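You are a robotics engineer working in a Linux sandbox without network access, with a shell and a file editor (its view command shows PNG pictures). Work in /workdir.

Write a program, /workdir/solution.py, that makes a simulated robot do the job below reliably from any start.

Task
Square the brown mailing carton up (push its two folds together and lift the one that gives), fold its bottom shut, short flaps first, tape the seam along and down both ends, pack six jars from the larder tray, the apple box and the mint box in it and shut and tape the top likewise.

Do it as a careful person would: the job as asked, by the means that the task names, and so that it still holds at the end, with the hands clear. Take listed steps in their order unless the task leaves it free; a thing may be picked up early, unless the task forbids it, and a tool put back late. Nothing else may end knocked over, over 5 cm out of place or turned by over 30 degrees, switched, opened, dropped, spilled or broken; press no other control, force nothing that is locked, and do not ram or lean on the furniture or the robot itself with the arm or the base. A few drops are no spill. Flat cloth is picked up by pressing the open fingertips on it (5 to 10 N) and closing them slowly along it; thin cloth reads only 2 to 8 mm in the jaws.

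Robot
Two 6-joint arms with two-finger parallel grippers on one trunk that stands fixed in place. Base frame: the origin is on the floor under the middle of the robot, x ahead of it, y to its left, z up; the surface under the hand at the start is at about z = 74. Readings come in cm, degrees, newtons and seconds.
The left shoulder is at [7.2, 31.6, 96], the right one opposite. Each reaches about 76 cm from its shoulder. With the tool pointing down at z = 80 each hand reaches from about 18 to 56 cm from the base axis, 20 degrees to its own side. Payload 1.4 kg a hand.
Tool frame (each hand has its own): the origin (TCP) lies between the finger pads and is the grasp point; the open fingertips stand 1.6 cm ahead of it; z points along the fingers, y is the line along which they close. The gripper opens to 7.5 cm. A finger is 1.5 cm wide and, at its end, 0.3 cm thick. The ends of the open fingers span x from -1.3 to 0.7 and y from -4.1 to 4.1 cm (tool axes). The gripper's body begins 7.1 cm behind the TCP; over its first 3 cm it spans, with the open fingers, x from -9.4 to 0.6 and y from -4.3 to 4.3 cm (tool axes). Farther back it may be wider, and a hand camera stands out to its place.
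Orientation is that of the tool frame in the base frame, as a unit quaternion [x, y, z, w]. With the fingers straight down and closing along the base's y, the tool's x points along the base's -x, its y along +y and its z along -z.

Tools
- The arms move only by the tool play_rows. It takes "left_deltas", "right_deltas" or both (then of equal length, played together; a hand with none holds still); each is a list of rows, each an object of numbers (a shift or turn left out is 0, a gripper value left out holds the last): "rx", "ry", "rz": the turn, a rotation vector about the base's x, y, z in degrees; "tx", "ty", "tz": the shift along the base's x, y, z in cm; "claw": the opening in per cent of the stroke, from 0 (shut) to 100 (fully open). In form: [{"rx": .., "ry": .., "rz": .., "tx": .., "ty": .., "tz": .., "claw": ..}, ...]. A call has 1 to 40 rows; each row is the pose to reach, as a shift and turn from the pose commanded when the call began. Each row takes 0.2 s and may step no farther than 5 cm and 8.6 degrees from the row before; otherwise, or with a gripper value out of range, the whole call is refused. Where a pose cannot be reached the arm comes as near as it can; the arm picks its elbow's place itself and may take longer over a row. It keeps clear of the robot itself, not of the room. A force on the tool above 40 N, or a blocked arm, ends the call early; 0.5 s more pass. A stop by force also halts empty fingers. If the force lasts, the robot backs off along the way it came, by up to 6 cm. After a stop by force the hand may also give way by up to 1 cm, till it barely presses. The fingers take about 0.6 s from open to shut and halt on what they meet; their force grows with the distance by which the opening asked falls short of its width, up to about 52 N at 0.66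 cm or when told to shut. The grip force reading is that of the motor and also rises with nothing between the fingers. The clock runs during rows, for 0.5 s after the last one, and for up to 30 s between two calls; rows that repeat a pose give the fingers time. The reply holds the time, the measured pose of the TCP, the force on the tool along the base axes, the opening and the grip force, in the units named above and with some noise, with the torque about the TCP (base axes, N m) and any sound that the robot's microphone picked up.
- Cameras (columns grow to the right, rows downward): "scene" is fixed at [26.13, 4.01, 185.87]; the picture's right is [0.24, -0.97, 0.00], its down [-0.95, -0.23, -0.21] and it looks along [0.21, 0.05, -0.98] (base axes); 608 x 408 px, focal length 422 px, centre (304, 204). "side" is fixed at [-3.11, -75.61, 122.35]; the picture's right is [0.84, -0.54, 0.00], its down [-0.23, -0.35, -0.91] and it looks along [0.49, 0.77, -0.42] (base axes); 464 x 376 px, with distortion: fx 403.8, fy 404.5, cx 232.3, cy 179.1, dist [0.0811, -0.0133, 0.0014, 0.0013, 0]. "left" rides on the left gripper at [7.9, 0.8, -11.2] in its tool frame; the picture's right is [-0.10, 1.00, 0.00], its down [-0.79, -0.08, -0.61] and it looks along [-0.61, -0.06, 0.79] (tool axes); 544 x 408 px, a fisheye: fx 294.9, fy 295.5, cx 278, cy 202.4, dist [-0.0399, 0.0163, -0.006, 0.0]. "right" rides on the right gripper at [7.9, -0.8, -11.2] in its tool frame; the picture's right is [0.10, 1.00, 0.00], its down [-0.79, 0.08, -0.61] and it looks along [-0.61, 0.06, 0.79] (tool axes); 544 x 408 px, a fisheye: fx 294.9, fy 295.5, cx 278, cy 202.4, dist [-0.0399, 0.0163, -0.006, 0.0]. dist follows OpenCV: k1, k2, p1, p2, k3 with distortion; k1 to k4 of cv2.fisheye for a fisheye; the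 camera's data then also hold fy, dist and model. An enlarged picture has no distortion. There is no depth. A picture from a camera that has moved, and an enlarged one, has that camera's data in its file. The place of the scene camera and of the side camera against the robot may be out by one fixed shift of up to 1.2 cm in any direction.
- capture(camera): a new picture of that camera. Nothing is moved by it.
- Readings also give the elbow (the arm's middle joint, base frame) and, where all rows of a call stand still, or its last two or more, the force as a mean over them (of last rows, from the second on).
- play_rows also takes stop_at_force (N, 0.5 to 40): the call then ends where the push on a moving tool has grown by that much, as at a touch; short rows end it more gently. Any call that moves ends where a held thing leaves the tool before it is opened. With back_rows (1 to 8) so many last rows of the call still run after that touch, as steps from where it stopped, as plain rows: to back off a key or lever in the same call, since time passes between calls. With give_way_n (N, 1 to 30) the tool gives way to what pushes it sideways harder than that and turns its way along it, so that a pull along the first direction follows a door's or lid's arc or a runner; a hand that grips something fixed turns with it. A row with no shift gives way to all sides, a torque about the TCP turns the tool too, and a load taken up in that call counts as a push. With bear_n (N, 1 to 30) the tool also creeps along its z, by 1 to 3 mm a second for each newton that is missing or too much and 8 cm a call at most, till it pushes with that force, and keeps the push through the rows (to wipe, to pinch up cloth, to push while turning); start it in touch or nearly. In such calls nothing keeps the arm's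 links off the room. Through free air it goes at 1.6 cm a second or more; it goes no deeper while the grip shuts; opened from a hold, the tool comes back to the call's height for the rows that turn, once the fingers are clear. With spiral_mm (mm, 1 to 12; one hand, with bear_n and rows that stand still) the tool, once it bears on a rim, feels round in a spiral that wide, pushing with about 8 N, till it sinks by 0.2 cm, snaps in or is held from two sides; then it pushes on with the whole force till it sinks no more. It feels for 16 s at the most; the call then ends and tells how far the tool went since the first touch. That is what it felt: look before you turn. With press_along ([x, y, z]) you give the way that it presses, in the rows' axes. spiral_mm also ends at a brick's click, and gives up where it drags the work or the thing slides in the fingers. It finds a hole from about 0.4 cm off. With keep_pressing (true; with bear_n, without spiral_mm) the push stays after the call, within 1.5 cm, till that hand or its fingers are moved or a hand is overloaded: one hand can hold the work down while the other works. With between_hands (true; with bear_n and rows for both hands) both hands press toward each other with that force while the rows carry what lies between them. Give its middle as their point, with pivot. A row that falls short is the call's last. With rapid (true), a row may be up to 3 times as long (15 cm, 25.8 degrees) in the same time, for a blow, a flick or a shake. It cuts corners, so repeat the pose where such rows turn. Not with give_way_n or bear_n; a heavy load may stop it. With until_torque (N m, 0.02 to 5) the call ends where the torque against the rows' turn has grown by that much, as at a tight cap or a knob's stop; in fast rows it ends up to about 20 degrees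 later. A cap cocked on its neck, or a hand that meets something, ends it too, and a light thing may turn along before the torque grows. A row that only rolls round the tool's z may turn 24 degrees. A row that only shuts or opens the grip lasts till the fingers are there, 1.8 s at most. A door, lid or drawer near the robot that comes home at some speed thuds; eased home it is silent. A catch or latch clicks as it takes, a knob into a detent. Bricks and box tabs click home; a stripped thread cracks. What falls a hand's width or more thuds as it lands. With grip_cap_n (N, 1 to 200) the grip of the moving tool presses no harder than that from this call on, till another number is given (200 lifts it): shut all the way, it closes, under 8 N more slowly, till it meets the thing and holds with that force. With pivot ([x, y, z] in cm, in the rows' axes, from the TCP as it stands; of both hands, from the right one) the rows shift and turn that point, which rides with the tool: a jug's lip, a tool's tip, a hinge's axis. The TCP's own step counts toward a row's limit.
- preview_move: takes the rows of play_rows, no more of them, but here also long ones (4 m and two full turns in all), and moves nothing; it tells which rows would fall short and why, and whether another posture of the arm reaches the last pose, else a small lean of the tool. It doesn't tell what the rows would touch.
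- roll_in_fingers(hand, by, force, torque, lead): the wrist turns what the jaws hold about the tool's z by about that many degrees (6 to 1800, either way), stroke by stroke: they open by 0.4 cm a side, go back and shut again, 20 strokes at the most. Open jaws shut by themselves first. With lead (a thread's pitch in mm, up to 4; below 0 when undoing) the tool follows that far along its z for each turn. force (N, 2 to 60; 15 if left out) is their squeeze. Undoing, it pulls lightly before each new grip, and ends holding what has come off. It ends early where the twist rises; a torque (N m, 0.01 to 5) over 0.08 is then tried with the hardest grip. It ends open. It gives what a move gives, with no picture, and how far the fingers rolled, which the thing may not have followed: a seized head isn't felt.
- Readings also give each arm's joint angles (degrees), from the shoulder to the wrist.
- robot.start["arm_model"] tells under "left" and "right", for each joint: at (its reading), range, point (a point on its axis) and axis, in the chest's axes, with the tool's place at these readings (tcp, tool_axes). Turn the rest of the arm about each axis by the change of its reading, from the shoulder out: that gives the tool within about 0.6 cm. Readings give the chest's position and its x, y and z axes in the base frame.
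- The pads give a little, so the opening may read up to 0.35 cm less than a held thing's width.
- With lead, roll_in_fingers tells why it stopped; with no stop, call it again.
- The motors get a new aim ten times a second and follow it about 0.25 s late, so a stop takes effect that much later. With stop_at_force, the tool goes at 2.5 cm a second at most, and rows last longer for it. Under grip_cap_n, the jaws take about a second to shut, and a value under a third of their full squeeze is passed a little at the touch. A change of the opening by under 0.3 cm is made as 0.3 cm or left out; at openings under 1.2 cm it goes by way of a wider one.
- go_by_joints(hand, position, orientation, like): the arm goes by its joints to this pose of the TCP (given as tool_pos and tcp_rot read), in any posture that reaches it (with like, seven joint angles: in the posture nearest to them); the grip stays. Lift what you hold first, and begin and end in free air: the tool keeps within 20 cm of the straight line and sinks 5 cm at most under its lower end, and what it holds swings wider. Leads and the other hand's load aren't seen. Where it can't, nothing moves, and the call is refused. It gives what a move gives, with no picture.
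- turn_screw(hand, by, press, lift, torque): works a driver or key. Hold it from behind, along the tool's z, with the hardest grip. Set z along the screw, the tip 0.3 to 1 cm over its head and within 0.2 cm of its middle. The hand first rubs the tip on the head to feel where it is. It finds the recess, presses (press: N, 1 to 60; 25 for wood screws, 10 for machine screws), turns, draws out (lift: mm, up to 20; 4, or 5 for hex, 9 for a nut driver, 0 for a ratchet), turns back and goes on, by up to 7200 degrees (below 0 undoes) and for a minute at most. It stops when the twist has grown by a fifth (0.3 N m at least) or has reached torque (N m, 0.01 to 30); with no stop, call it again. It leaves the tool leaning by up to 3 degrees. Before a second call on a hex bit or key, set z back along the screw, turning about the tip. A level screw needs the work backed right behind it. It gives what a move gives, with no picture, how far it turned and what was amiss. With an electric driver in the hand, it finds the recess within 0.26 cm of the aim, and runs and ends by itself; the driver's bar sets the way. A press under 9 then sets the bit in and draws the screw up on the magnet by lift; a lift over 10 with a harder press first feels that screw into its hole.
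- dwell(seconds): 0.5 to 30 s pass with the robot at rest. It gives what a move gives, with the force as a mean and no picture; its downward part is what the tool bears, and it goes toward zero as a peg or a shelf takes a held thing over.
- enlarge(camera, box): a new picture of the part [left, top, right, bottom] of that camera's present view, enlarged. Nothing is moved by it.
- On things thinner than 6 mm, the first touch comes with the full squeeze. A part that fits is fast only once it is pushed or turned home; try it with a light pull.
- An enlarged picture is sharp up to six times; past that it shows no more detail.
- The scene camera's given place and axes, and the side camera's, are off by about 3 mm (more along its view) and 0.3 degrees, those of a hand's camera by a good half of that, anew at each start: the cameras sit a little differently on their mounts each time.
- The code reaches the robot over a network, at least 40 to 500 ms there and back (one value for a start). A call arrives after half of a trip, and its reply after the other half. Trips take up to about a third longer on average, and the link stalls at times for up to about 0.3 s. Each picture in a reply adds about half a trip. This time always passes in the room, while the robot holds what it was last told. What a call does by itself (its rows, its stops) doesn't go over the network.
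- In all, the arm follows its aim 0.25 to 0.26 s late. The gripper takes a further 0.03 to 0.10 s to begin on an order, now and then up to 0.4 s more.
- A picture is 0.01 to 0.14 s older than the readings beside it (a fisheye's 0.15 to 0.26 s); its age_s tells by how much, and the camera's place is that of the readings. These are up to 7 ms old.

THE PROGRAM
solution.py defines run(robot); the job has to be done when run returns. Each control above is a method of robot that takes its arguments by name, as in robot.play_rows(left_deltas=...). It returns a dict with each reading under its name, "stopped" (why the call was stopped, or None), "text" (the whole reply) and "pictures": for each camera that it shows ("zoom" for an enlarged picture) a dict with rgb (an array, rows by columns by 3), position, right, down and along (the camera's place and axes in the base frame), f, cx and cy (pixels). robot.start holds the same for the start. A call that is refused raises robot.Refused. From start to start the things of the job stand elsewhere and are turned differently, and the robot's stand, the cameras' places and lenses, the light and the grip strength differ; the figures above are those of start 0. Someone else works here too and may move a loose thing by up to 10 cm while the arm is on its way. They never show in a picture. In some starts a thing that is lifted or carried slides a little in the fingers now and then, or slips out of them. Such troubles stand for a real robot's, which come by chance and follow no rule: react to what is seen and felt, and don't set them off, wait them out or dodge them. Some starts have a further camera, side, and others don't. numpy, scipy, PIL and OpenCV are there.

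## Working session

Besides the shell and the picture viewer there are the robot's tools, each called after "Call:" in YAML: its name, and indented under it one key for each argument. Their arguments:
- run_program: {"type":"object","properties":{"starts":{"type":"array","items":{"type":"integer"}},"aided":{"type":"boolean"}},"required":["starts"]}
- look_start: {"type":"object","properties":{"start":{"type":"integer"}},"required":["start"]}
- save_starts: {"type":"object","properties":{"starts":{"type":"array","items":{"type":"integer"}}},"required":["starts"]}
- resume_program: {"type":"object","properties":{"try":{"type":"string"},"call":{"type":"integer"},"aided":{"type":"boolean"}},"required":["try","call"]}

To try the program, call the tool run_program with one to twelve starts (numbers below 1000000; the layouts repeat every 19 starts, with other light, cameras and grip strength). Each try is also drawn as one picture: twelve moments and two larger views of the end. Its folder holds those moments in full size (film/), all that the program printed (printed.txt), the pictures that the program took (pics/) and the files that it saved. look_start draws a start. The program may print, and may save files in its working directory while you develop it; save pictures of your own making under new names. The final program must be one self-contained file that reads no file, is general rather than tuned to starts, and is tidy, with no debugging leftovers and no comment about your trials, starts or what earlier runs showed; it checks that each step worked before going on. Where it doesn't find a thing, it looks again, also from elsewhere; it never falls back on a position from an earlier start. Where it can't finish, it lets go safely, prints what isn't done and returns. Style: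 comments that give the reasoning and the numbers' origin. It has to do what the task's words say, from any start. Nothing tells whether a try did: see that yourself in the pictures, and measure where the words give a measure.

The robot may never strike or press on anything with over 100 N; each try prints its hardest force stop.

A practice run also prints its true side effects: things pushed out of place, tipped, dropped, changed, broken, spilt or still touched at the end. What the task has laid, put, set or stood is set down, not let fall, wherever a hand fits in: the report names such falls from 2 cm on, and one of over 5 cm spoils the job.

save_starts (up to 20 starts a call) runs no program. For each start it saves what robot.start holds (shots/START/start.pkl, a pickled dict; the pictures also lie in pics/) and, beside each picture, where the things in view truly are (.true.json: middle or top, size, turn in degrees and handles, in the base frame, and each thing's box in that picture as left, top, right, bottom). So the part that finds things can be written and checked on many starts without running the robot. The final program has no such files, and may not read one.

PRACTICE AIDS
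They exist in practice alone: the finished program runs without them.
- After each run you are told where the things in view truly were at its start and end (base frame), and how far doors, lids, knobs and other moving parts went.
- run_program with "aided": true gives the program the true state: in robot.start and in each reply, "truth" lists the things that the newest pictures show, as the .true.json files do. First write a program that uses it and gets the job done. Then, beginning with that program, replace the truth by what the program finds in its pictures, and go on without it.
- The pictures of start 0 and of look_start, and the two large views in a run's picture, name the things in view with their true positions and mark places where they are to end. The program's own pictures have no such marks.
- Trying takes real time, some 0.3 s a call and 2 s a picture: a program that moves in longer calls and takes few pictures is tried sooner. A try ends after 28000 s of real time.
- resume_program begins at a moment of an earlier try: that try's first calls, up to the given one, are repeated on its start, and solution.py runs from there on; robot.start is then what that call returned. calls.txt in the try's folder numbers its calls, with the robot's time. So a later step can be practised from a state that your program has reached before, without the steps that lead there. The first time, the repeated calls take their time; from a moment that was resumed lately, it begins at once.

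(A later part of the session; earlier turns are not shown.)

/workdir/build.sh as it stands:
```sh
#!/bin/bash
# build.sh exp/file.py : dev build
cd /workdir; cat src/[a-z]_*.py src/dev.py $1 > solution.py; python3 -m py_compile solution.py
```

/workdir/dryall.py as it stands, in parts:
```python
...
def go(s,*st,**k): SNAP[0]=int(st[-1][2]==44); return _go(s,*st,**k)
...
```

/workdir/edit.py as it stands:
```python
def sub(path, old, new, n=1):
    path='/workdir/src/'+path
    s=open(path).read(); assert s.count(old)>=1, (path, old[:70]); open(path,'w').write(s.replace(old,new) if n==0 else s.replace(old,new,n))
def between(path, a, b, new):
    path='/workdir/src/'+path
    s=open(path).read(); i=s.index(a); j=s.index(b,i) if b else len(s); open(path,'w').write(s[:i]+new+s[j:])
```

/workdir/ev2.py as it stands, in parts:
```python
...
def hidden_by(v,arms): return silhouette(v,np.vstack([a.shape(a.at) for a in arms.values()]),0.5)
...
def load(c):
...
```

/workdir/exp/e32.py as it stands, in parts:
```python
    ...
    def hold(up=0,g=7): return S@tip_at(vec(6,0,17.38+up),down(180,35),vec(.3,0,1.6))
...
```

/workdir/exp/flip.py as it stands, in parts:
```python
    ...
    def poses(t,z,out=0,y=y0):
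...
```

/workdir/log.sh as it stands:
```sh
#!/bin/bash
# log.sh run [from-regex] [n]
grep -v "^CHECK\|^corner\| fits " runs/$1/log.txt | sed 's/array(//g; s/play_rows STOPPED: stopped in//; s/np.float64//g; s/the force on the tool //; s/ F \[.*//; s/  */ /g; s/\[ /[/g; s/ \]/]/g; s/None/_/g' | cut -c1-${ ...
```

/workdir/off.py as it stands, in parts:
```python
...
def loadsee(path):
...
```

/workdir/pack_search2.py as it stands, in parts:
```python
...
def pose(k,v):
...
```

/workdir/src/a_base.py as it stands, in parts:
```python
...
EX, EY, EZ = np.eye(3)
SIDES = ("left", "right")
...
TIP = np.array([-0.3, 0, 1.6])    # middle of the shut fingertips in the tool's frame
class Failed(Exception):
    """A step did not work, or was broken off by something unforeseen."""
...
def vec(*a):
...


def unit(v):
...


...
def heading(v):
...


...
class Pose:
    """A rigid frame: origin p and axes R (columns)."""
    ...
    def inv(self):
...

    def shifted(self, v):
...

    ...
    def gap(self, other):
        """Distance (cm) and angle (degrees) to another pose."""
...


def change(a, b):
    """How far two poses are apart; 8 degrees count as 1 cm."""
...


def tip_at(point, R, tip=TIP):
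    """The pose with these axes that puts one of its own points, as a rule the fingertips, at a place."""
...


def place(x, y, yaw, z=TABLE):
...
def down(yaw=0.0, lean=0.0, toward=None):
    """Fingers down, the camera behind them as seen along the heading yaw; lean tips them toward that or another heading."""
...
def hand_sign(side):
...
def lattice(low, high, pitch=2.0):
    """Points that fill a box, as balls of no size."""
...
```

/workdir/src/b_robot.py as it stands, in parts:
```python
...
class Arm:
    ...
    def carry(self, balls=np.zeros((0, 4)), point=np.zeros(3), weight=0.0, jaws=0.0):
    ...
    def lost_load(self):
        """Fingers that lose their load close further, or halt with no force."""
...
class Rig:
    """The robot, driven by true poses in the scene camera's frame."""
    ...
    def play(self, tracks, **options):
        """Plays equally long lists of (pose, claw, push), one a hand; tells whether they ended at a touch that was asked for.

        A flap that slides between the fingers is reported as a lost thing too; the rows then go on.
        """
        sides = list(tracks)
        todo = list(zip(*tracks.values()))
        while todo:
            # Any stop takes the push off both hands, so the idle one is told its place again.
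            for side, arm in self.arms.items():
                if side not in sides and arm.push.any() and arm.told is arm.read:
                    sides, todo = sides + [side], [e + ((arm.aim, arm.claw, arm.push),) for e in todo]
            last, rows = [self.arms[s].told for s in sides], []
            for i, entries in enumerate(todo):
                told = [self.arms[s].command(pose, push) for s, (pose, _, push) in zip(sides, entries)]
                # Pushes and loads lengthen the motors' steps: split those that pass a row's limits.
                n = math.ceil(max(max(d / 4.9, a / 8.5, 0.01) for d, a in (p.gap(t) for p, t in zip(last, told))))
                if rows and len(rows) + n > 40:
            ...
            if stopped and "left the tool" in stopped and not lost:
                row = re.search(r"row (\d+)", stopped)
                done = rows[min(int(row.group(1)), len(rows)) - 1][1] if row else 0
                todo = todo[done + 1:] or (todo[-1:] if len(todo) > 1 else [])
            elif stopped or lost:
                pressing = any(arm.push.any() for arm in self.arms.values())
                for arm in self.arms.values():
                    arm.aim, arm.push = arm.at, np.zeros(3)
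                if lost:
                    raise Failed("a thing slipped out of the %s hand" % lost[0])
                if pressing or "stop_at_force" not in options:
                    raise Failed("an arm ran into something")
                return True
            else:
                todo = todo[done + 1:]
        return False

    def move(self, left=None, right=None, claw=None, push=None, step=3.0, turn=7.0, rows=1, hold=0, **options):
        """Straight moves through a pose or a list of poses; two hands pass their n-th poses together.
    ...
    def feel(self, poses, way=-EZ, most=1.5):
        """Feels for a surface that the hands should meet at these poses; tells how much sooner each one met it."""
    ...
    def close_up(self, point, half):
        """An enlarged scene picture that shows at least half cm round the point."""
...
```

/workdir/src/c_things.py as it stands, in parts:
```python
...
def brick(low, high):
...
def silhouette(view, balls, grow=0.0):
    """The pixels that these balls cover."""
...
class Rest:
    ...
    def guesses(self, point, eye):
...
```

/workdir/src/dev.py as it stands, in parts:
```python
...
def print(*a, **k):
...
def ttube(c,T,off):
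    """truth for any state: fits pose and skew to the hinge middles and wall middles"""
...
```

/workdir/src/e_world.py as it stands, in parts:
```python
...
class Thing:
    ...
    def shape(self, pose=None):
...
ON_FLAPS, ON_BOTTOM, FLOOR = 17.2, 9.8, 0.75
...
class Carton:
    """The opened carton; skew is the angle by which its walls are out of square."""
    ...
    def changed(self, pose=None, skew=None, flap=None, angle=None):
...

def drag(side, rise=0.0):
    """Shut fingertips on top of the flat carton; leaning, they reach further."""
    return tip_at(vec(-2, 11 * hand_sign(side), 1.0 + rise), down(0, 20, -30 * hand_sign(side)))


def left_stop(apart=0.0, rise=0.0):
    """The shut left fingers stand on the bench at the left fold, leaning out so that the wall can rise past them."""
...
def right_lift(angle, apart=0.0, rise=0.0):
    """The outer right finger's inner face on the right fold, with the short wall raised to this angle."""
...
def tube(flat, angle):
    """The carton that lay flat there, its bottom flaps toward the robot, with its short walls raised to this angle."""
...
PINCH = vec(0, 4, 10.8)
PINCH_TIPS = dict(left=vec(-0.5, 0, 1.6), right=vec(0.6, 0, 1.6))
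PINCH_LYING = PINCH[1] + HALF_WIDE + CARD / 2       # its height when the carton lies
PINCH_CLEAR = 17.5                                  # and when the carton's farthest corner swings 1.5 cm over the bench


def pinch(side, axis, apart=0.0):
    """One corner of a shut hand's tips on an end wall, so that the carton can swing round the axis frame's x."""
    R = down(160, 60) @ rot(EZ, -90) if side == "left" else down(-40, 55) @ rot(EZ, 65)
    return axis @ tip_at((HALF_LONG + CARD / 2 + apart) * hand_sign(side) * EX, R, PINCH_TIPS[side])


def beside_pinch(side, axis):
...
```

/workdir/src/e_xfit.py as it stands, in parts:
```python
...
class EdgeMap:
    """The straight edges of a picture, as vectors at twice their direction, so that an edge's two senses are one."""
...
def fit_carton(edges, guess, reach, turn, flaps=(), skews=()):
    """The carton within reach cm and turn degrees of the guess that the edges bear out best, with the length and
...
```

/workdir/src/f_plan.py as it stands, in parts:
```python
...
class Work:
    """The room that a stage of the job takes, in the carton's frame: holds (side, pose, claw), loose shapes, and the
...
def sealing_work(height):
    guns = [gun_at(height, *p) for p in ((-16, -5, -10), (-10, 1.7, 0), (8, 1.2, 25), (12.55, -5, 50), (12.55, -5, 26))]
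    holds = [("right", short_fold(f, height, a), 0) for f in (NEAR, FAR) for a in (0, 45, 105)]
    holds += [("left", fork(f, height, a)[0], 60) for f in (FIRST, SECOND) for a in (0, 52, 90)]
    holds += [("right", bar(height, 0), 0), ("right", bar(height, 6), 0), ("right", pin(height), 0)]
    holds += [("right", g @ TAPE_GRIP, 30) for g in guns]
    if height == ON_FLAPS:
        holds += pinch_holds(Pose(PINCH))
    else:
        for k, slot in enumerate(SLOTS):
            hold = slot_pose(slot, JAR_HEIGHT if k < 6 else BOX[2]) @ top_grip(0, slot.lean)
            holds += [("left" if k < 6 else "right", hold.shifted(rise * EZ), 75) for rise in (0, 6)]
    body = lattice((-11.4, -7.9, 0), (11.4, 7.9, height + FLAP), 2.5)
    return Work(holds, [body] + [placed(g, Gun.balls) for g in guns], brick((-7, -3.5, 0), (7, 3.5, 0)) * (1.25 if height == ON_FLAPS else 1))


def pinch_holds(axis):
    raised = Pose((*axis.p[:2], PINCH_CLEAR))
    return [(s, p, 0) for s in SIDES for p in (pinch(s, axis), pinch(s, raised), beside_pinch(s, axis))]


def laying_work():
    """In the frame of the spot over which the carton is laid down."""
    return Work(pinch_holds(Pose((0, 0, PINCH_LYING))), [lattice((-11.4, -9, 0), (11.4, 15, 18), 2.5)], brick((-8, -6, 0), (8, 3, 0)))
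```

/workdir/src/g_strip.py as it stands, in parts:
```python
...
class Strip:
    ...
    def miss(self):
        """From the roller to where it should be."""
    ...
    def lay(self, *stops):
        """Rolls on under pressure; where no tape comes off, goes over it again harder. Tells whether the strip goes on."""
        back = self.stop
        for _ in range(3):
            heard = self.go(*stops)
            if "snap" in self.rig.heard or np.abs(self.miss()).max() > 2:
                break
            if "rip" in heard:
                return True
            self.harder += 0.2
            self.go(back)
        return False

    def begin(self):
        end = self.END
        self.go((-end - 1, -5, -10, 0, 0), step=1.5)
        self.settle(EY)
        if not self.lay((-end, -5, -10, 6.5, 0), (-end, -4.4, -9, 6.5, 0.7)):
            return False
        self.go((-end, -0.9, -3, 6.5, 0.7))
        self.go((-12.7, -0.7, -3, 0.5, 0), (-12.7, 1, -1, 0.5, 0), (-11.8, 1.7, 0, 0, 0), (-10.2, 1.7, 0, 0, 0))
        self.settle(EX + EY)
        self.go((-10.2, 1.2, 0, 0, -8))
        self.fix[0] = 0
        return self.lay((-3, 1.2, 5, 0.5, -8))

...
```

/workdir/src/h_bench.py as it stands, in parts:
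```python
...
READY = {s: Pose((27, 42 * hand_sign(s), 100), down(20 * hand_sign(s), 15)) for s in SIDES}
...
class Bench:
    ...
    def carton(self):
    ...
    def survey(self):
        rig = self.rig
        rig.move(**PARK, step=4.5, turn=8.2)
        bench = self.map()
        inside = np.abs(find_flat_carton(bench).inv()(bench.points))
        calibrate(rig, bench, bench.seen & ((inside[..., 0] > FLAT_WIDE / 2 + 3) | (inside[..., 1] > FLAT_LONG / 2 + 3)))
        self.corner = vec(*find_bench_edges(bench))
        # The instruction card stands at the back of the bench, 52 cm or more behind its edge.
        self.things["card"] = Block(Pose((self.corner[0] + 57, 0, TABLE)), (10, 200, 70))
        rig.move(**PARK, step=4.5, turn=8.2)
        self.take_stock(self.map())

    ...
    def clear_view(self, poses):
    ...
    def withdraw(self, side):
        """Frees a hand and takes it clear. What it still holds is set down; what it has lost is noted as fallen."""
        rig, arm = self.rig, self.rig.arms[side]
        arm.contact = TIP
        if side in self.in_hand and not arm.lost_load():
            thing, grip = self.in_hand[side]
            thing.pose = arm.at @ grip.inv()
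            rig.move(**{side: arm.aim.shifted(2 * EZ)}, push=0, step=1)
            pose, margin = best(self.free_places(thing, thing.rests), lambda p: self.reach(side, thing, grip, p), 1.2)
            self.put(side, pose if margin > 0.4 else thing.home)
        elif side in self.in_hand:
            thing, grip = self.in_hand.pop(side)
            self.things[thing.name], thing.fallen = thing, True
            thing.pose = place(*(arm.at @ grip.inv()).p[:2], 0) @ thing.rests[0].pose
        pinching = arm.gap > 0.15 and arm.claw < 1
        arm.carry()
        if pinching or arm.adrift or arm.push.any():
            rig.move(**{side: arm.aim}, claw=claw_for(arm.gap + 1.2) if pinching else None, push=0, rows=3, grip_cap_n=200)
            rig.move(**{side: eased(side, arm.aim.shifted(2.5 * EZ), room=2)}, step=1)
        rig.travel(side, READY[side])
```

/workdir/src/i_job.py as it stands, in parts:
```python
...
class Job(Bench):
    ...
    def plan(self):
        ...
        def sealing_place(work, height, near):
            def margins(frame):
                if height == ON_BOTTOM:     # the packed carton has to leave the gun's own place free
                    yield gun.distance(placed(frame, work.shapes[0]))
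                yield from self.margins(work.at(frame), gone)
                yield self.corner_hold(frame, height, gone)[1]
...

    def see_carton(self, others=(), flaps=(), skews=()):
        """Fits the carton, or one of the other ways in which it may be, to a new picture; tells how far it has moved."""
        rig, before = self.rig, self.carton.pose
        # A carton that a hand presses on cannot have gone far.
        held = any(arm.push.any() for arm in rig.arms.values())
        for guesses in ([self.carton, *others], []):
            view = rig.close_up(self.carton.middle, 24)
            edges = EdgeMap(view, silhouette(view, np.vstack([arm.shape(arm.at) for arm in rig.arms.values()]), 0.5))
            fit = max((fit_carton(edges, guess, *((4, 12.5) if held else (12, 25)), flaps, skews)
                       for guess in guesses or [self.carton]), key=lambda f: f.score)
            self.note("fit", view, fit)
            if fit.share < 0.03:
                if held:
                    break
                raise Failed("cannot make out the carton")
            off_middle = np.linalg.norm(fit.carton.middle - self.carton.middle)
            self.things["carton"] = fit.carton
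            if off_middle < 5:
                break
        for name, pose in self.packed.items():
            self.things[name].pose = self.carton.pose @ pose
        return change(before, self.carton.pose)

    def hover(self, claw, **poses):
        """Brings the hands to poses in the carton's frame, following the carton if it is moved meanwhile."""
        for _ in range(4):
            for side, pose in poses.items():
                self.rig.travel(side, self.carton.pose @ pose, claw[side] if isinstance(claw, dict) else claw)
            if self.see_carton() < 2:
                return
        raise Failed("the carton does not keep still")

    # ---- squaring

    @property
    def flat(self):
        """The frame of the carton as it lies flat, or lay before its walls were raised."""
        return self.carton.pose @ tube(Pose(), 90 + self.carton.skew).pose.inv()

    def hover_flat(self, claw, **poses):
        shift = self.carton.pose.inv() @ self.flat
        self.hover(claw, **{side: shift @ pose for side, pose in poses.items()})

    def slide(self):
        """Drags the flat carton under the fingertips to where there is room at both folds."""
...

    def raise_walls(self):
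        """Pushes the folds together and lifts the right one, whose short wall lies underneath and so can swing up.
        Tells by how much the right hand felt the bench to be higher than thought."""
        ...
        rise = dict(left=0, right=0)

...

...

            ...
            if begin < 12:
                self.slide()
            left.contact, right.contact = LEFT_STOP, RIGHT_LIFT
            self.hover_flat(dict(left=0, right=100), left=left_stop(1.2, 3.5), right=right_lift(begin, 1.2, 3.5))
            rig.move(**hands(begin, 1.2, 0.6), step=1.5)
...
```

```bash
cd /workdir && ./log.sh 064_start41 "===== 7" 16 170; ./log.sh 064_start41 "===== 12" 22 170;  ./log.sh 064_start66 "===== 7" 16 170; sed -n 1,94p src/e_world.py
```

```text
===== 7 turn the carton over call 201 t 442
 [203] LIMIT right room -23.2 at row 21/23 [49.51 -26.1 91.79] [-8. 71. 22. 111. 39. -47.]
[204] 453s C ST at (41.2 -8.9 137) moved [0.1 0. 0.] 0 s 34/0.24 A [90, 90, 90, 90] sk 0 | err [-0. -0.3] -0 A [90, 90, _, 90] sk -2 bad 0.1
 [205] LIMIT right room -17.7 at row 0/3 [49.21 -24.61 89.84] [-7. 71. 25. 106. 39. -45.]
 [208] LIMIT right room -11.4 at row 6/7 [47.51 -20.61 92.63] [-2. 57. 46. 99. 35. -36.]
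 [209] LIMIT right room -3.3 at row 0/11 [47.11 -20.38 92.63] [-2. 52. 56. 91. 34. -32.]
[216] 478s C L at (46.8 -11.4 128) moved [-6.9 0. -0.4] 13 s 35/0.30 A [0, 0, 0, 0] sk 0 | err [-0. -0.3] 0 A [_, 0, 1, 1] sk 2 bad 0.0
[217] 478s C L at (46.8 -11.4 128) moved [-0. 0. 0.] -0 s 33/0.28 A [0, 0, 0, 0] sk 0 | err [-0. -0.3] 0 A [_, 0, 1, 1] sk 2 bad 0.0
[219] 489s C L at (46.8 -11.4 128) moved [0. 0. -0.] 0 s 38/0.33 A [0, 0, 0, 0] sk 0 | err [-0. -0.3] 0 A [1, 0, 1, 1] sk 2 bad 0.1
[227] 513s C U at (40.2 -1.6 134) moved [-0.6 0.3 0.] 0 s 12/0.08 A [0, 0, 0, 0] sk 0 | err [0. -0.5] -0 A [1, 0, _, 1] sk 2 bad 0.1
===== 8 pack jar 1 call 228 t 517
[230] 520s search jar 1 fisheye moved [0.1 -0.1] up [0. 0. 1.] | true [42.2 22.2 77.7] yaw -90 tilt 0 err [0.1 -0.2 0.]
[235] 528s C U at (40.3 -1.7 134) moved [-0.1 0. 0.] 0 s 12/0.08 A [0, 0, 0, 0] sk 0 | err [0.1 -0.6] -0 A [1, _, -1, _] sk 2 bad 0.0
[244] 548s search jar 1 fisheye moved [0.3 0.1] up [0. -0. 1.] | true [34.1 -1.4 78.] yaw -37 tilt 0 err [0.1 -0.4 0.]
[244] 548s packed jar 1 [-0.14 -0.28 0.]
[244] 548s true place off [0.23 -0.44] z 4.0 tilt 0
===== 12 pack jar 5 call 296 t 652
[296] 652s shift jar 4 27 True 1.82 ('left', [41. , 21. , 77.7]), [0., 0., 1.]))
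[298] 658s search jar 4 fisheye moved [0.4 -0.] up [0. 0. 1.] | true [58. 22.2 77.7] yaw -81 tilt 0 err [0.4 -0.2 0.]
[310] 681s search jar 4 fisheye moved [-0.5 0.] up [0. 0. 1.] | true [40.6 21.2 77.7] yaw -81 tilt 0 err [-0. -0.1 0.]
[315] 688s C U at (40.2 -1.9 135) moved [0. 0. 0.] 0 s 15/0.10 A [0, 0, 0, 0] sk 0 | err [-0. -0.8] 1 A [1, _, -1, _] sk 1 bad 0.0
[324] 712s search jar 4 fisheye moved [-0.2 -0.1] up [0. 0. 1.] | true [44.5 0.3 77.9] yaw 146 tilt 6 err [0.3 -0.4 0.2]
[324] 712s packed jar 4 [0.06 0.21 0.]
[324] 712s true place off [0.49 0.14] z 3.9 tilt 6
===== 13 pack jar 6 call 325 t 714
[328] 728s search jar 5 fisheye moved [0.5 -0.] up [0. 0. 1.] | true [58. 30.6 77.7] yaw -90 tilt 0 err [0.6 -0.2 0.]
[333] 735s C U at (40.2 -1.9 135) moved [0. -0. 0.] -0 s 14/0.09 A [0, 0, 0, 0] sk 0 | err [-0. -0.7] 1 A [1, _, -1, _] sk 1 bad 0.0
[342] 758s search jar 5 fisheye moved [-0.1 0.1] up [-0. -0. 1.] | true [37.8 -5.9 77.8] yaw -165 tilt 5 err [0.1 -0.3 0.3]
[342] 758s packed jar 5 [0.1 0.02 0.]
[342] 758s true place off [0.33 -0.12] z 3.8 tilt 5
===== 14 pack the apple box call 343 t 760
[344] 764s shift apple box 14 True 3.17 ('right', [44. , -48. , 77.6]), [0., 0., 1.]))
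[346] 770s search apple box fisheye moved [0.1 0.3] up [0. 0. 1.] | true [49.2 -47.3 77.6] yaw -69 tilt 0 err [0. -0.3 0.]
[358] 795s search apple box fisheye moved [0. -0.1] up [0. 0. 1.] | true [44.1 -47.7 77.6] yaw -121 tilt 0 err [-0.1 -0.3 0.]
[363] 805s C U at (40.2 -1.8 135) moved [0. -0. 0.] -0 s 14/0.09 A [0, 0, 0, 0] sk 0 | err [-0. -0.7] 1 A [1, 0, _, _] sk 2 bad 0.1
[372] 826s search apple box fisheye moved [-0.1 -0.1] up [0. 0. 1.] | true [47.3 -5.1 78.3] yaw -42 tilt 0 err [0.1 -0.5 0.1]
[372] 826s packed apple box [-0.06 0.15 0.]
[372] 826s true place off [0.36 -0.11] z 4.3 tilt 0
===== 7 turn the carton over call 207 t 448
 [209] LIMIT right room -35.3 at row 20/22 [53.92 -21.51 91.79] [-4. 71. 21. 100. 35. -41.]
[210] 457s C ST at (45.2 -4.6 139) moved [0. 0. 0.] 0 s 48/0.31 A [90, 90, 90, 90] sk -2 | err [-0.1 -0.3] -0 A [90, 90, _, _] sk -2 bad 0.1
 [211] LIMIT right room -24.5 at row 0/3 [53.6 -20.05 89.84] [-3. 73. 21. 96. 34. -39.]
 [212] LIMIT right room -0.2 at row 0/3 [52.57 -16.8 85.93] [1. 73. 28. 85. 33. -33.]
 [214] LIMIT right room -12.0 at row 6/7 [51.82 -16.14 92.63] [2. 69. 21. 100. 30. -30.]
[222] 480s C U at (40.8 11.4 90) moved [16.2 2.8 -4.7] -25 s 4/0.04 A [0, 0, 0, 0] sk 0 | err [-24.5 -0.] -55 A [1, _, _, _] sk 2 bad 6.9
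[223] 480s C U at (40.8 11.3 90) moved [-0.1 -0. 0.] -0 s -1/-0.00 A [0, 0, 0, 0] sk 0 | err [-24.4 -0.1] -55 A [1, _, _, _] sk 2 bad 6.9
[223] 480s MISHAP cannot make out the carton
[224] 480s C U at (40.8 11.3 90) moved [-0. 0. 0.] -0 s -0/-0.00 A [0, 0, 0, 0] sk 0 | err [-24.5 -0.1] -55 A [1, _, _, _] sk 2 bad 6.9
[224] 480s MISHAP cannot make out the carton
[225] 480s C U at (40.8 11.3 90) moved [-0. -0. 0.] -0 s -1/-0.00 A [0, 0, 0, 0] sk 0 | err [-24.4 -0.1] -55 A [1, _, _, _] sk 2 bad 6.9
[225] 480s MISHAP cannot make out the carton
[226] 480s C U at (40.8 11.3 90) moved [-0. -0. 0.] -0 s -1/-0.00 A [0, 0, 0, 0] sk 0 | err [-24.5 -0.1] -55 A [1, _, _, _] sk 2 bad 6.9
[226] 480s MISHAP cannot make out the carton
[227] 480s C U at (40.9 -8.4 90) moved [-19.8 0.1 0.] -0 s 1/0.01 A [0, 0, 0, 0] sk 0 | err [-24.4 -19.8] -55 A [1, _, _, _] sk 2 bad 6.9


# ------------------------------------------------------- things and their holds

HOVER = 7.0       # the height over a grip from which a thing is looked at, and to which it is lifted
UPRIGHT, ON_SIDE, ON_FACE, UPSIDE_DOWN = np.eye(3), rot(EY, 90), rot(EX, 90), rot(EX, 180)


def claw_for(gap):
    return 100 * min(gap, STROKE) / STROKE


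def top_grip(yaw, lean):
    """The pads on the upper 1.8 cm of a jar or box; the hand leans toward its camera."""
    return tip_at(vec(0, 0, -0.7), down(yaw, -lean), vec(-0.3, 0, 0.5))


class Thing:
    """A loose thing. Its kind has a shape (balls), a weight (N) that acts at its middle, and its rests, the proper one first.

    home is where it was first taken from; a fallen one may lie in any rest.
    """
    squeeze, lift = 200, HOVER

    def __init__(self, name, pose=None):
        self.name, self.pose, self.home, self.fallen = name, pose, None, False

    @property
    def centre(self):
        return self.pose(self.middle)

    @property
    def rest(self):
        return max(self.rests, key=lambda r: r.pose.R[2] @ self.pose.R[2])

    def shape(self, pose=None):
        return placed(pose or self.pose, self.balls)

    def distance(self, balls):
        return Balls(self.shape()).distance(balls)

    def carried(self, grip):
        """The room that it needs in the tool's frame."""
        return self.shape(grip.inv())

    def grips(self):
        """By its top while it stands; else across its middle, at a slant that lets the hand stand it up."""
        if self.rest is self.rests[0]:
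            return [top_grip(yaw, -lean) for lean in range(0, 71, 10) for yaw in self.yaws]
        return [tip_at(self.middle, down(yaw, s * lean), vec(-0.3, 0, 0.7))
                for lean in (40, 55, 30, 70, 90, 110, 125, 145, 170) for s in (1, -1) for yaw in self.yaws]


class Jar(Thing):
    weight, middle, tall, yaws = 1.5, vec(0, 0, -JAR_HEIGHT / 2), JAR_HEIGHT, range(0, 360, 30)
    balls = np.vstack([ring(vec(0, 0, z), JAR_RADIUS - 0.8, 8, 0.8) for z in (-0.8, -5.8)] + [chain((0, 0, -2.5), (0, 0, -4.1), JAR_RADIUS)])
    whole = [(0.7, ("gold", "red", "label"), JAR_SOLIDS), (0.3, ("gold",), LID_SOLIDS)]
    rests = [Rest(UPRIGHT, middle, JAR_HEIGHT / 2, [(1, ("gold",), LID_SOLIDS)], (0, 0, 0), 2.1, 0, 0.4),
             Rest(ON_SIDE, middle, JAR_RADIUS, whole, middle, 2.1, 360, 0.3),
             Rest(UPSIDE_DOWN, middle, JAR_HEIGHT / 2, whole, middle, 2.1, 0, 0.3)]

    def jaws(self, grip):
        """Its width between the fingers in this grip."""
        return 2 * JAR_RADIUS


class Box(Thing):
    weight, middle, tall, yaws = 0.5, vec(0, 0, -BOX[2] / 2), BOX[2], range(0, 360, 90)
    balls = np.column_stack([brick(BOX * (-0.5, -0.5, -1) + 0.7, BOX * (0.5, 0.5, 0) - 0.7), np.full(27, 0.85)])
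    squeeze = 12      # light card is spoilt by a hard grip

    def __init__(self, name, colour):
        Thing.__init__(self, name)
        whole = [(1, (colour, "label"), BOX_SOLIDS)]
        # The label sits nearer to the top, which tells the ends of a lying box apart.
        self.rests = [Rest(UPRIGHT, self.middle, BOX[2] / 2, whole, (0, 0, 0), 1.5, 180, 0.28),
                      Rest(ON_FACE, self.middle, BOX[1] / 2, whole + [(-0.1, (colour,), LABEL_SOLIDS)], self.middle, 1.5, 360, 0.3),
                      Rest(ON_SIDE, self.middle, BOX[0] / 2, whole, self.middle, 1.5, 180, 0.3)]

    def jaws(self, grip):
        return BOX[0] if abs(grip.R[0, 1]) > 0.7 else BOX[1]


class Gun(Thing):
    weight, middle, lift = 3.7, vec(4, 1.5, 0), 14      # lifted high, as its nose may droop in the fingers
    balls = np.vstack([ring(HUB + z * EZ, 4.0, 14, 1.35) for z in (-1.5, 1.3)] + [
        chain((-12, 0, 0), (0, 0, 0), 1.3), chain(ROLLER - 1.7 * EZ, ROLLER + 1.7 * EZ, ROLLER_RADIUS),
        chain((15.5, 0, -2), (15.5, 0, 2), 0.9), chain((16, -3, -2.2), (1, -2, -2.2), 0.7),
        chain((15.5, 0, -2.2), (9, 2, -2.2), 0.7), chain((-0.6, 0, -2.2), (-0.6, 3.4, -2.2), 0.7)])
    rests = [Rest(UPRIGHT, middle, GUN_Z, [(1, ("red",), GUN_SOLIDS)], HUB + 2.5 * EZ, 3.3, 360, 0.42)]

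    def jaws(self, grip):
        return 2.2
```

```bash
cd /workdir && grep -n "^def down" -A8 src/a_base.py; grep -n "^def change" -A6 src/a_base.py; grep -n "^def eased" -A14 src/a_base.py; grep -n "^READY\|^PARK" -A2 src/*.py; cat > k.py <<'E'
exec(open('/workdir/off.py').read())
class R: 
    start=pickle.load(open('shots/0/start.pkl','rb'))
rig=Rig(R); A=rig.arms
def room(holds,f): return min(A[s].room(f@p) for s,p,_ in holds)
print('pinch room; rows x, cols y=-12..4')
for h in (110,118,126,134,142):
    print(h,' | '.join(' '.join('%3.0f'%max(-99,room(pinch_holds(Pose(PINCH)),place(x,y,h))) for y in (-12,-8,-4,0,4)) for x in (38,42,46)))
for s,pt in (('left',(8.5,-5)),('right',(-8.5,5))):
  for yaw in (-100,-130,-160):
    o=[]
    for lean in (20,35,50):
        p=tip_at(vec(*pt,17.45),down(yaw,lean),TIP)
        o.append(min(A[s].room((place(x,y,h)@p).shifted(z*EZ)) for x in (39,47) for y in (-11,0) for h in (115,145) for z in (0,3)))
    print(s,yaw,np.round(o))
E
OMP_NUM_THREADS=1 python3 k.py
```

```text
121:def down(yaw=0.0, lean=0.0, toward=None):
122-    """Fingers down, the camera behind them as seen along the heading yaw; lean tips them toward that or another heading."""
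123-    return rot(level(90 + (yaw if toward is None else toward)), -lean) @ rot(EZ, yaw) @ np.diag([-1.0, 1.0, -1.0])
124-
125-
126-# ---------------------------------------------------------------- kinematics
127-# Link lengths as robot.start["arm_model"] gives them with the arm turned to its zero posture.
128-SHOULDER_Z, SHOULDER_OUT, UPPER = 96.0, 2.0, 26.4
129-FORE, FORE_BEND = math.hypot(24.5, 6.0), math.degrees(math.atan2(6.0, 24.5))
99:def change(a, b):
100-    """How far two poses are apart; 8 degrees count as 1 cm."""
101-    distance, angle = a.gap(b)
102-    return distance + angle / 8
103-
104-
105-def tip_at(point, R, tip=TIP):
190:def eased(side, pose, about=None, room=6):
191-    """The pose, with the fingers tipped away from the shoulder as far as it takes to reach it."""
192-    across = level(90 + heading(pose.p - vec(6, 30 * hand_sign(side), 0)))
193-    poses = [pose.turned(across, -lean, about) for lean in range(0, 61, 4)]
194-    return max(poses, key=lambda p: min(solve_arm(side, p)[1], room))
195-
196-
197-# -------------------------------------------------------------------- shapes
198-
199-def chain(a, b, radius):
200-    """Balls (rows of x, y, z, radius) along a line."""
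201-    n = 2 + int(np.linalg.norm(np.subtract(b, a)) / max(radius, 1.0))
202-    return np.column_stack([np.linspace(a, b, n), np.full(n, radius)])
203-
204-
src/h_bench.py:5:PARK = {s: Pose((14, 56 * hand_sign(s), 98), down(60 * hand_sign(s))) for s in SIDES}
src/h_bench.py:6:READY = {s: Pose((27, 42 * hand_sign(s), 100), down(20 * hand_sign(s), 15)) for s in SIDES}
src/h_bench.py-7-BOXES = {"apple box": "red", "mint box": "green"}
src/h_bench.py-8-
pinch room; rows x, cols y=-12..4
110  29  30  28  28  28 |  30  30  28  28  28 |  29  29  28  28  26
118  18  27  27  27  28 |  15  26  31  29  28 |  11  22  31  29  28
126   5  15  17  17  17 |  -1   9  19  26  27 | -16  -0  11  21  29
134 -10  -0   8   8   8 | -23 -13  -2   8  17 | -49 -37 -26 -18 -12
142 -29 -24 -12  -3   2 | -52 -42 -34 -28 -24 | -90 -80 -72 -67 -63
left -100 [-20. -15. -18.]
left -130 [-6. 25. 35.]
left -160 [-0. 47. 36.]
right -100 [19. 46. 29.]
right -130 [20. 41. 36.]
right -160 [ 9. 15. 15.]
```

```bash
cd /workdir && python3 - <<'E'
exec(open('/workdir/edit.py').read())
# strip
sub('g_strip.py','''        back = self.stop
        for _ in range(3):
            heard = self.go(*stops)
            if "snap" in self.rig.heard or np.abs(self.miss()).max() > 2:
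                break
            if "rip" in heard:''','''        back, before = self.stop, len(self.rig.heard)
        for _ in range(3):
            self.go(*stops)
            if "snap" in self.rig.heard or np.abs(self.miss()).max() > 2:
                break
            if "rip" in self.rig.heard[before:]:''')
sub('g_strip.py','(-end, -4.4, -9, 6.5, 0.7)','(-end, -3.4, -7.5, 6.5, 0.7)')
# slip bookkeeping
sub('b_robot.py','''                if lost:
                    raise Failed''','''                if lost:
                    self.arms[lost[0]].carry()
                    raise Failed''')
sub('h_bench.py','if side in self.in_hand and not arm.lost_load():','if side in self.in_hand and arm.jaws and not arm.lost_load():')
sub('b_robot.py','''        sides = list(tracks)
        todo = list(zip(*tracks.values()))
''','''        sides = list(tracks)
        todo = list(zip(*tracks.values()))
        if any(self.arms[s].room(tracks[s][-1][0]) < -25 for s in sides):
            raise Failed("the work is out of reach")
''')
# general slide
between('i_job.py','    # ---- squaring\n','    @property\n    def flat','''    def slide(self, goal, holds, slack=1.0):
        """Drags the carton to where the goal is, under shut fingertips whose holds on its top are given in its frame."""
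        rig, up = self.rig, self.carton.pose.R[2]

        def off():
            return max(np.linalg.norm(self.carton.middle - goal.middle) / 1.3, self.carton.pose.gap(goal.pose)[1] / 3.5) / slack

        for arm in rig.arms.values():
            arm.contact = TIP
        for _ in range(4):
            if off() < 1:
                return
            self.hover(0, **{s: hold.shifted(3 * up) for s, hold in holds.items()})
            before = self.carton
            rig.move(**{s: before.pose @ hold.shifted(0.8 * up) for s, hold in holds.items()}, step=1)
            rise = rig.feel({s: before.pose @ hold for s, hold in holds.items()})
            start, end = ({s: c.pose @ hold.shifted(rise.get(s, -0.5) * up) for s, hold in holds.items()} for c in (before, goal))
            # Pressed with 3 N, the carton and the joints' friction take some 4 N a hand to move.
            pull = {s: 4 * unit(end[s].p - start[s].p) * min(1, start[s].gap(end[s])[0] / 2) - 3 * EZ for s in SIDES}
            rig.move(**start, push=-3 * EZ, rows=2)
            rig.move(**end, push=pull, step=1.2, turn=3)
            rig.move(**end, push=-3 * EZ)
            rig.move(**{s: p.shifted(4 * EZ) for s, p in end.items()}, push=0)
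            self.things["carton"] = goal
            self.see_carton([before])
        if off() > 2.3:
            raise Failed("the carton cannot be slid to its place")

    # ---- squaring

''')
between('i_job.py','    def hover_flat(self','    def raise_walls','''    def on_flat(self, **poses):
        """From the flat carton's frame to that of the carton."""
        return {side: self.carton.pose.inv() @ self.flat @ pose for side, pose in poses.items()}

''')
sub('i_job.py','''                self.slide()
''','''                self.slide(tube(self.lane, begin), self.on_flat(left=drag("left"), right=drag("right")))
''')
sub('i_job.py','self.hover_flat(dict(left=0, right=100), left=left_stop(1.2, 3.5), right=right_lift(begin, 1.2, 3.5))','self.hover(dict(left=0, right=100), **self.on_flat(left=left_stop(1.2, 3.5), right=right_lift(begin, 1.2, 3.5)))')
sub('e_world.py','''def drag(side, rise=0.0):
    """Shut fingertips on top of the flat carton; leaning, they reach further."""
    return tip_at(vec(-2, 11 * hand_sign(side), 1.0 + rise), down(0, 20, -30 * hand_sign(side)))''','''def drag(side):
    """Shut fingertips on top of the flat carton; leaning, they reach further."""
    return tip_at(vec(-2, 11 * hand_sign(side), 1.0), down(0, 20, -30 * hand_sign(side)))''')
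sub('e_world.py','''def pinch(side, axis, apart=0.0):''','''BEFORE_PINCH = Pose(-EY)                            # where it stands beforehand, seen from the spot where it is laid down


def lid_drag(side):
    """Shut fingertips near opposite corners of the taped carton, where they have the most leverage to turn it."""
    s = hand_sign(side)
    return tip_at(vec(9 * s, -5.5 * s, ON_FLAPS + 0.25), down(-130 - 15 * s, 36))


def pinch(side, axis, apart=0.0):''')
sub('e_world.py','''swings 1.5 cm over the bench


BEFORE''','''swings 1.5 cm over the bench
BEFORE''')
sub('i_job.py','''        rig = self.rig
        for side in SIDES:
            rig.arms[side].contact = PINCH_TIPS[side]''','''        rig = self.rig
        # Where it was taped, the right hand cannot get round its far end.
        self.slide(self.carton.changed(self.spot @ BEFORE_PINCH), {s: lid_drag(s) for s in SIDES}, 2.2)
        for side in SIDES:
            rig.arms[side].contact = PINCH_TIPS[side]''')
sub('f_plan.py','''    if height == ON_FLAPS:
        holds += pinch_holds(Pose(PINCH))
    else:
        for k''','''    if height == ON_BOTTOM:
        for k''')
between('f_plan.py','def pinch_holds(axis):','','''def laying_work():
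    """In the frame of the spot over which the carton is laid down."""
    first, raised, last = BEFORE_PINCH @ Pose(PINCH), Pose((0, 3, PINCH_CLEAR)), Pose((0, 0, PINCH_LYING))
    holds = [(s, p, 0) for s in SIDES for p in (BEFORE_PINCH @ lid_drag(s), beside_pinch(s, first), pinch(s, raised),
                                                pinch(s, last), beside_pinch(s, last))]
    return Work(holds, [lattice((-11.4, -9, 0), (11.4, 15, 18), 2.5)], brick((-8.7, -6, 0), (8.7, 3.4, 0)))
''')
# carton search
between('i_job.py','    def see_carton(self','        for name, pose in self.packed.items():\n            self.things[name].pose','''    def see_carton(self, others=(), flaps=(), skews=()):
        """Fits the carton, or one of the other ways in which it may be, to a new picture; tells how far it has moved."""
        rig, before = self.rig, self.carton

        def look(guesses, half, reach, turn):
            view = rig.close_up(guesses[0].middle, half)
            edges = EdgeMap(view, silhouette(view, np.vstack([arm.shape(arm.at) for arm in rig.arms.values()]), 0.5))
            fits = [fit_carton(edges, guess, reach, turn, flaps, skews) for guess in guesses]
            # A lying carton's outline finds up to 6 cm more of edge on a standing one than that does itself.
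            fit = max(fits, key=lambda f: f.score + 6 * (f is fits[0]))
            self.note("fit", view, fit)
            return fit.carton if fit.share > 0.05 else None

        if any(arm.push.any() for arm in rig.arms.values()):
            found = look([before], 24, 4, 12.5) or before      # with a hand pressing on it, it cannot have gone far
        else:
            found = look([before, *others], 24, 12, 25)
            if found is None:
                self.clear_view(READY)
                found = look([before, *others], 40, 24, 90)
            if found is not None and np.linalg.norm(found.middle - before.middle) > 5:
                found = look([found], 24, 4, 12.5)
        if found is None:
            raise Failed("cannot make out the carton")
        self.things["carton"] = found
''')
sub('i_job.py','        return change(before, self.carton.pose)\n','        return change(before.pose, found.pose)\n')
E
grep -n "PINCH_CLEAR =" -A3 src/e_world.py; grep -h "LIMIT" runs/064_start{41,43,65}/log.txt runs/059_start{41,44,46,47,51,52,57}/log.txt | awk '{print $3,$5}' | sort -k2 -n | head -20 | tr '\n' ';'; cat exp/all.py; grep -n "see_carton\|fit_carton\|EdgeMap" dryall.py dry.py
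```

```text
284:PINCH_CLEAR = 17.5                                  # and when the carton's farthest corner swings 1.5 cm over the bench
285-BEFORE_PINCH = Pose(-EY)                            # where it stands beforehand, seen from the spot where it is laid down
286-
287-
right -23.2;right -17.7;right -11.4;right -10.4;left -4.6;right -3.3;right -2.4;right -1.7;right -1.3;left -1.2;right -0.8;right -0.7;right -0.2;right -0.1;right -0.1;right -0.0;right -0.0;left 0.4;right 0.5;def run(robot):
    resume(robot,99)
dryall.py:51:Bench.survey=survey; Bench.refind=lambda *a:0; Bench.search=lambda *a:None; Job.see_carton=lambda *a,**k:0; Rig.look=lambda *a:None
```

```bash
cd /workdir && python3 - <<'E'
exec(open('/workdir/edit.py').read())
sub('i_job.py','''            found = look([before, *others], 24, 12, 25)
            if found is None:
                self.clear_view(READY)
                found = look([before, *others], 40, 24, 90)
''','''            found = look([before, *others], 24, 12, 25) or look([before, *others], 40, 24, 90, 0.09)
''')
sub('i_job.py','def look(guesses, half, reach, turn):','def look(guesses, half, reach, turn, share=0.05):')
sub('i_job.py','return fit.carton if fit.share > 0.05 else None','return fit.carton if fit.share > share else None')
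E
cat > k.py <<'E'
exec(open('/workdir/ev2.py').read())
v,D=loadsee('runs/064_start42/see112'); E=EdgeMap(v,hidden_by(v,D['arms']))
g=Carton(place(41,-6,130),ON_FLAPS); t,ang,bad=ttube(g,D['truth'],D['off']); print(t.middle,heading(t.pose.R[:,0]),t.skew,bad)
for sk in ((),range(-20,21,4)):
    t0=time.time(); f=fit_carton(E,g,24,90,(),sk); print(f[:2],f.carton.middle,heading(f.carton.pose.R[:,0]),f.carton.skew,time.time()-t0)
E
export OMP_NUM_THREADS=1; python3 k.py; ./build.sh exp/all.py; (python3 dryall.py 9 2>&1 | tail -12 | cut -c1-200) & (python3 dryall.py 1 2>&1 | tail -12 | cut -c1-200); wait
```

```text
[ 34.92 -25.21  86.4 ] 140.3264877225762 -4.8900448573694115 0.040125451980571825
(np.float64(15.909283589820408), np.float64(0.13164037066362433)) [ 35.08 -25.73  86.4 ] 139.83505887197842 0.0 13.51525068283081
(np.float64(22.33943805841893), np.float64(0.18149360520691188)) [ 34.99 -25.61  86.4 ] 140.30317697680982 -4 13.528140544891357
LAYOUT 1 (29, 21.5) time 779 calls 357
[1] 0s margins 2.36 2.15 2.46 4.16 1.82
[1] 0s shift tape gun 6 True 1.23 ('right', array([ 36.7, -46.7,  76.9]), array([0., 0., 1.]))
[196] 0s shift jar 5 16 True 1.64 ('left', array([38. , 18. , 77.3]), array([0., 0., 1.]))
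[220] 0s shift jar 6 22 True 6.73 ('left', array([38. , 27. , 77.3]), array([0., 0., 1.]))
[258] 0s shift mint box 4 True 1.9 ('right', array([ 41. , -57. ,  77.6]), array([0., 0., 1.]))
[345] 0s shift tape gun 17 True 2.65 ('right', array([ 59.1, -37.8,  76.9]), array([0., 0., 1.]))
LAYOUT 9 (34, 31.5) time 786 calls 367
[1] 0s margins 1.48 1.47 2.77 3.24 2.47
[1] 0s shift tape gun 15 True 2.65 ('right', array([ 38.7, -41.8,  76.9]), array([0., 0., 1.]))
[183] 0s shift jar 4 28 True 4.43 ('left', array([41. , 36. , 77.3]), array([0., 0., 1.]))
[207] 0s shift jar 5 13 True 1.79 ('left', array([41. , 27. , 77.3]), array([0., 0., 1.]))
[231] 0s shift jar 6 14 True 6.46 ('left', array([41. , 36. , 77.3]), array([0., 0., 1.]))
[269] 0s shift mint box 4 True 1.35 ('right', array([ 47. , -48. ,  77.6]), array([0., 0., 1.]))
[355] 0s shift tape gun 12 True 2.65 ('right', array([ 63.2, -28.1,  76.9]), array([0., 0., 1.]))
```

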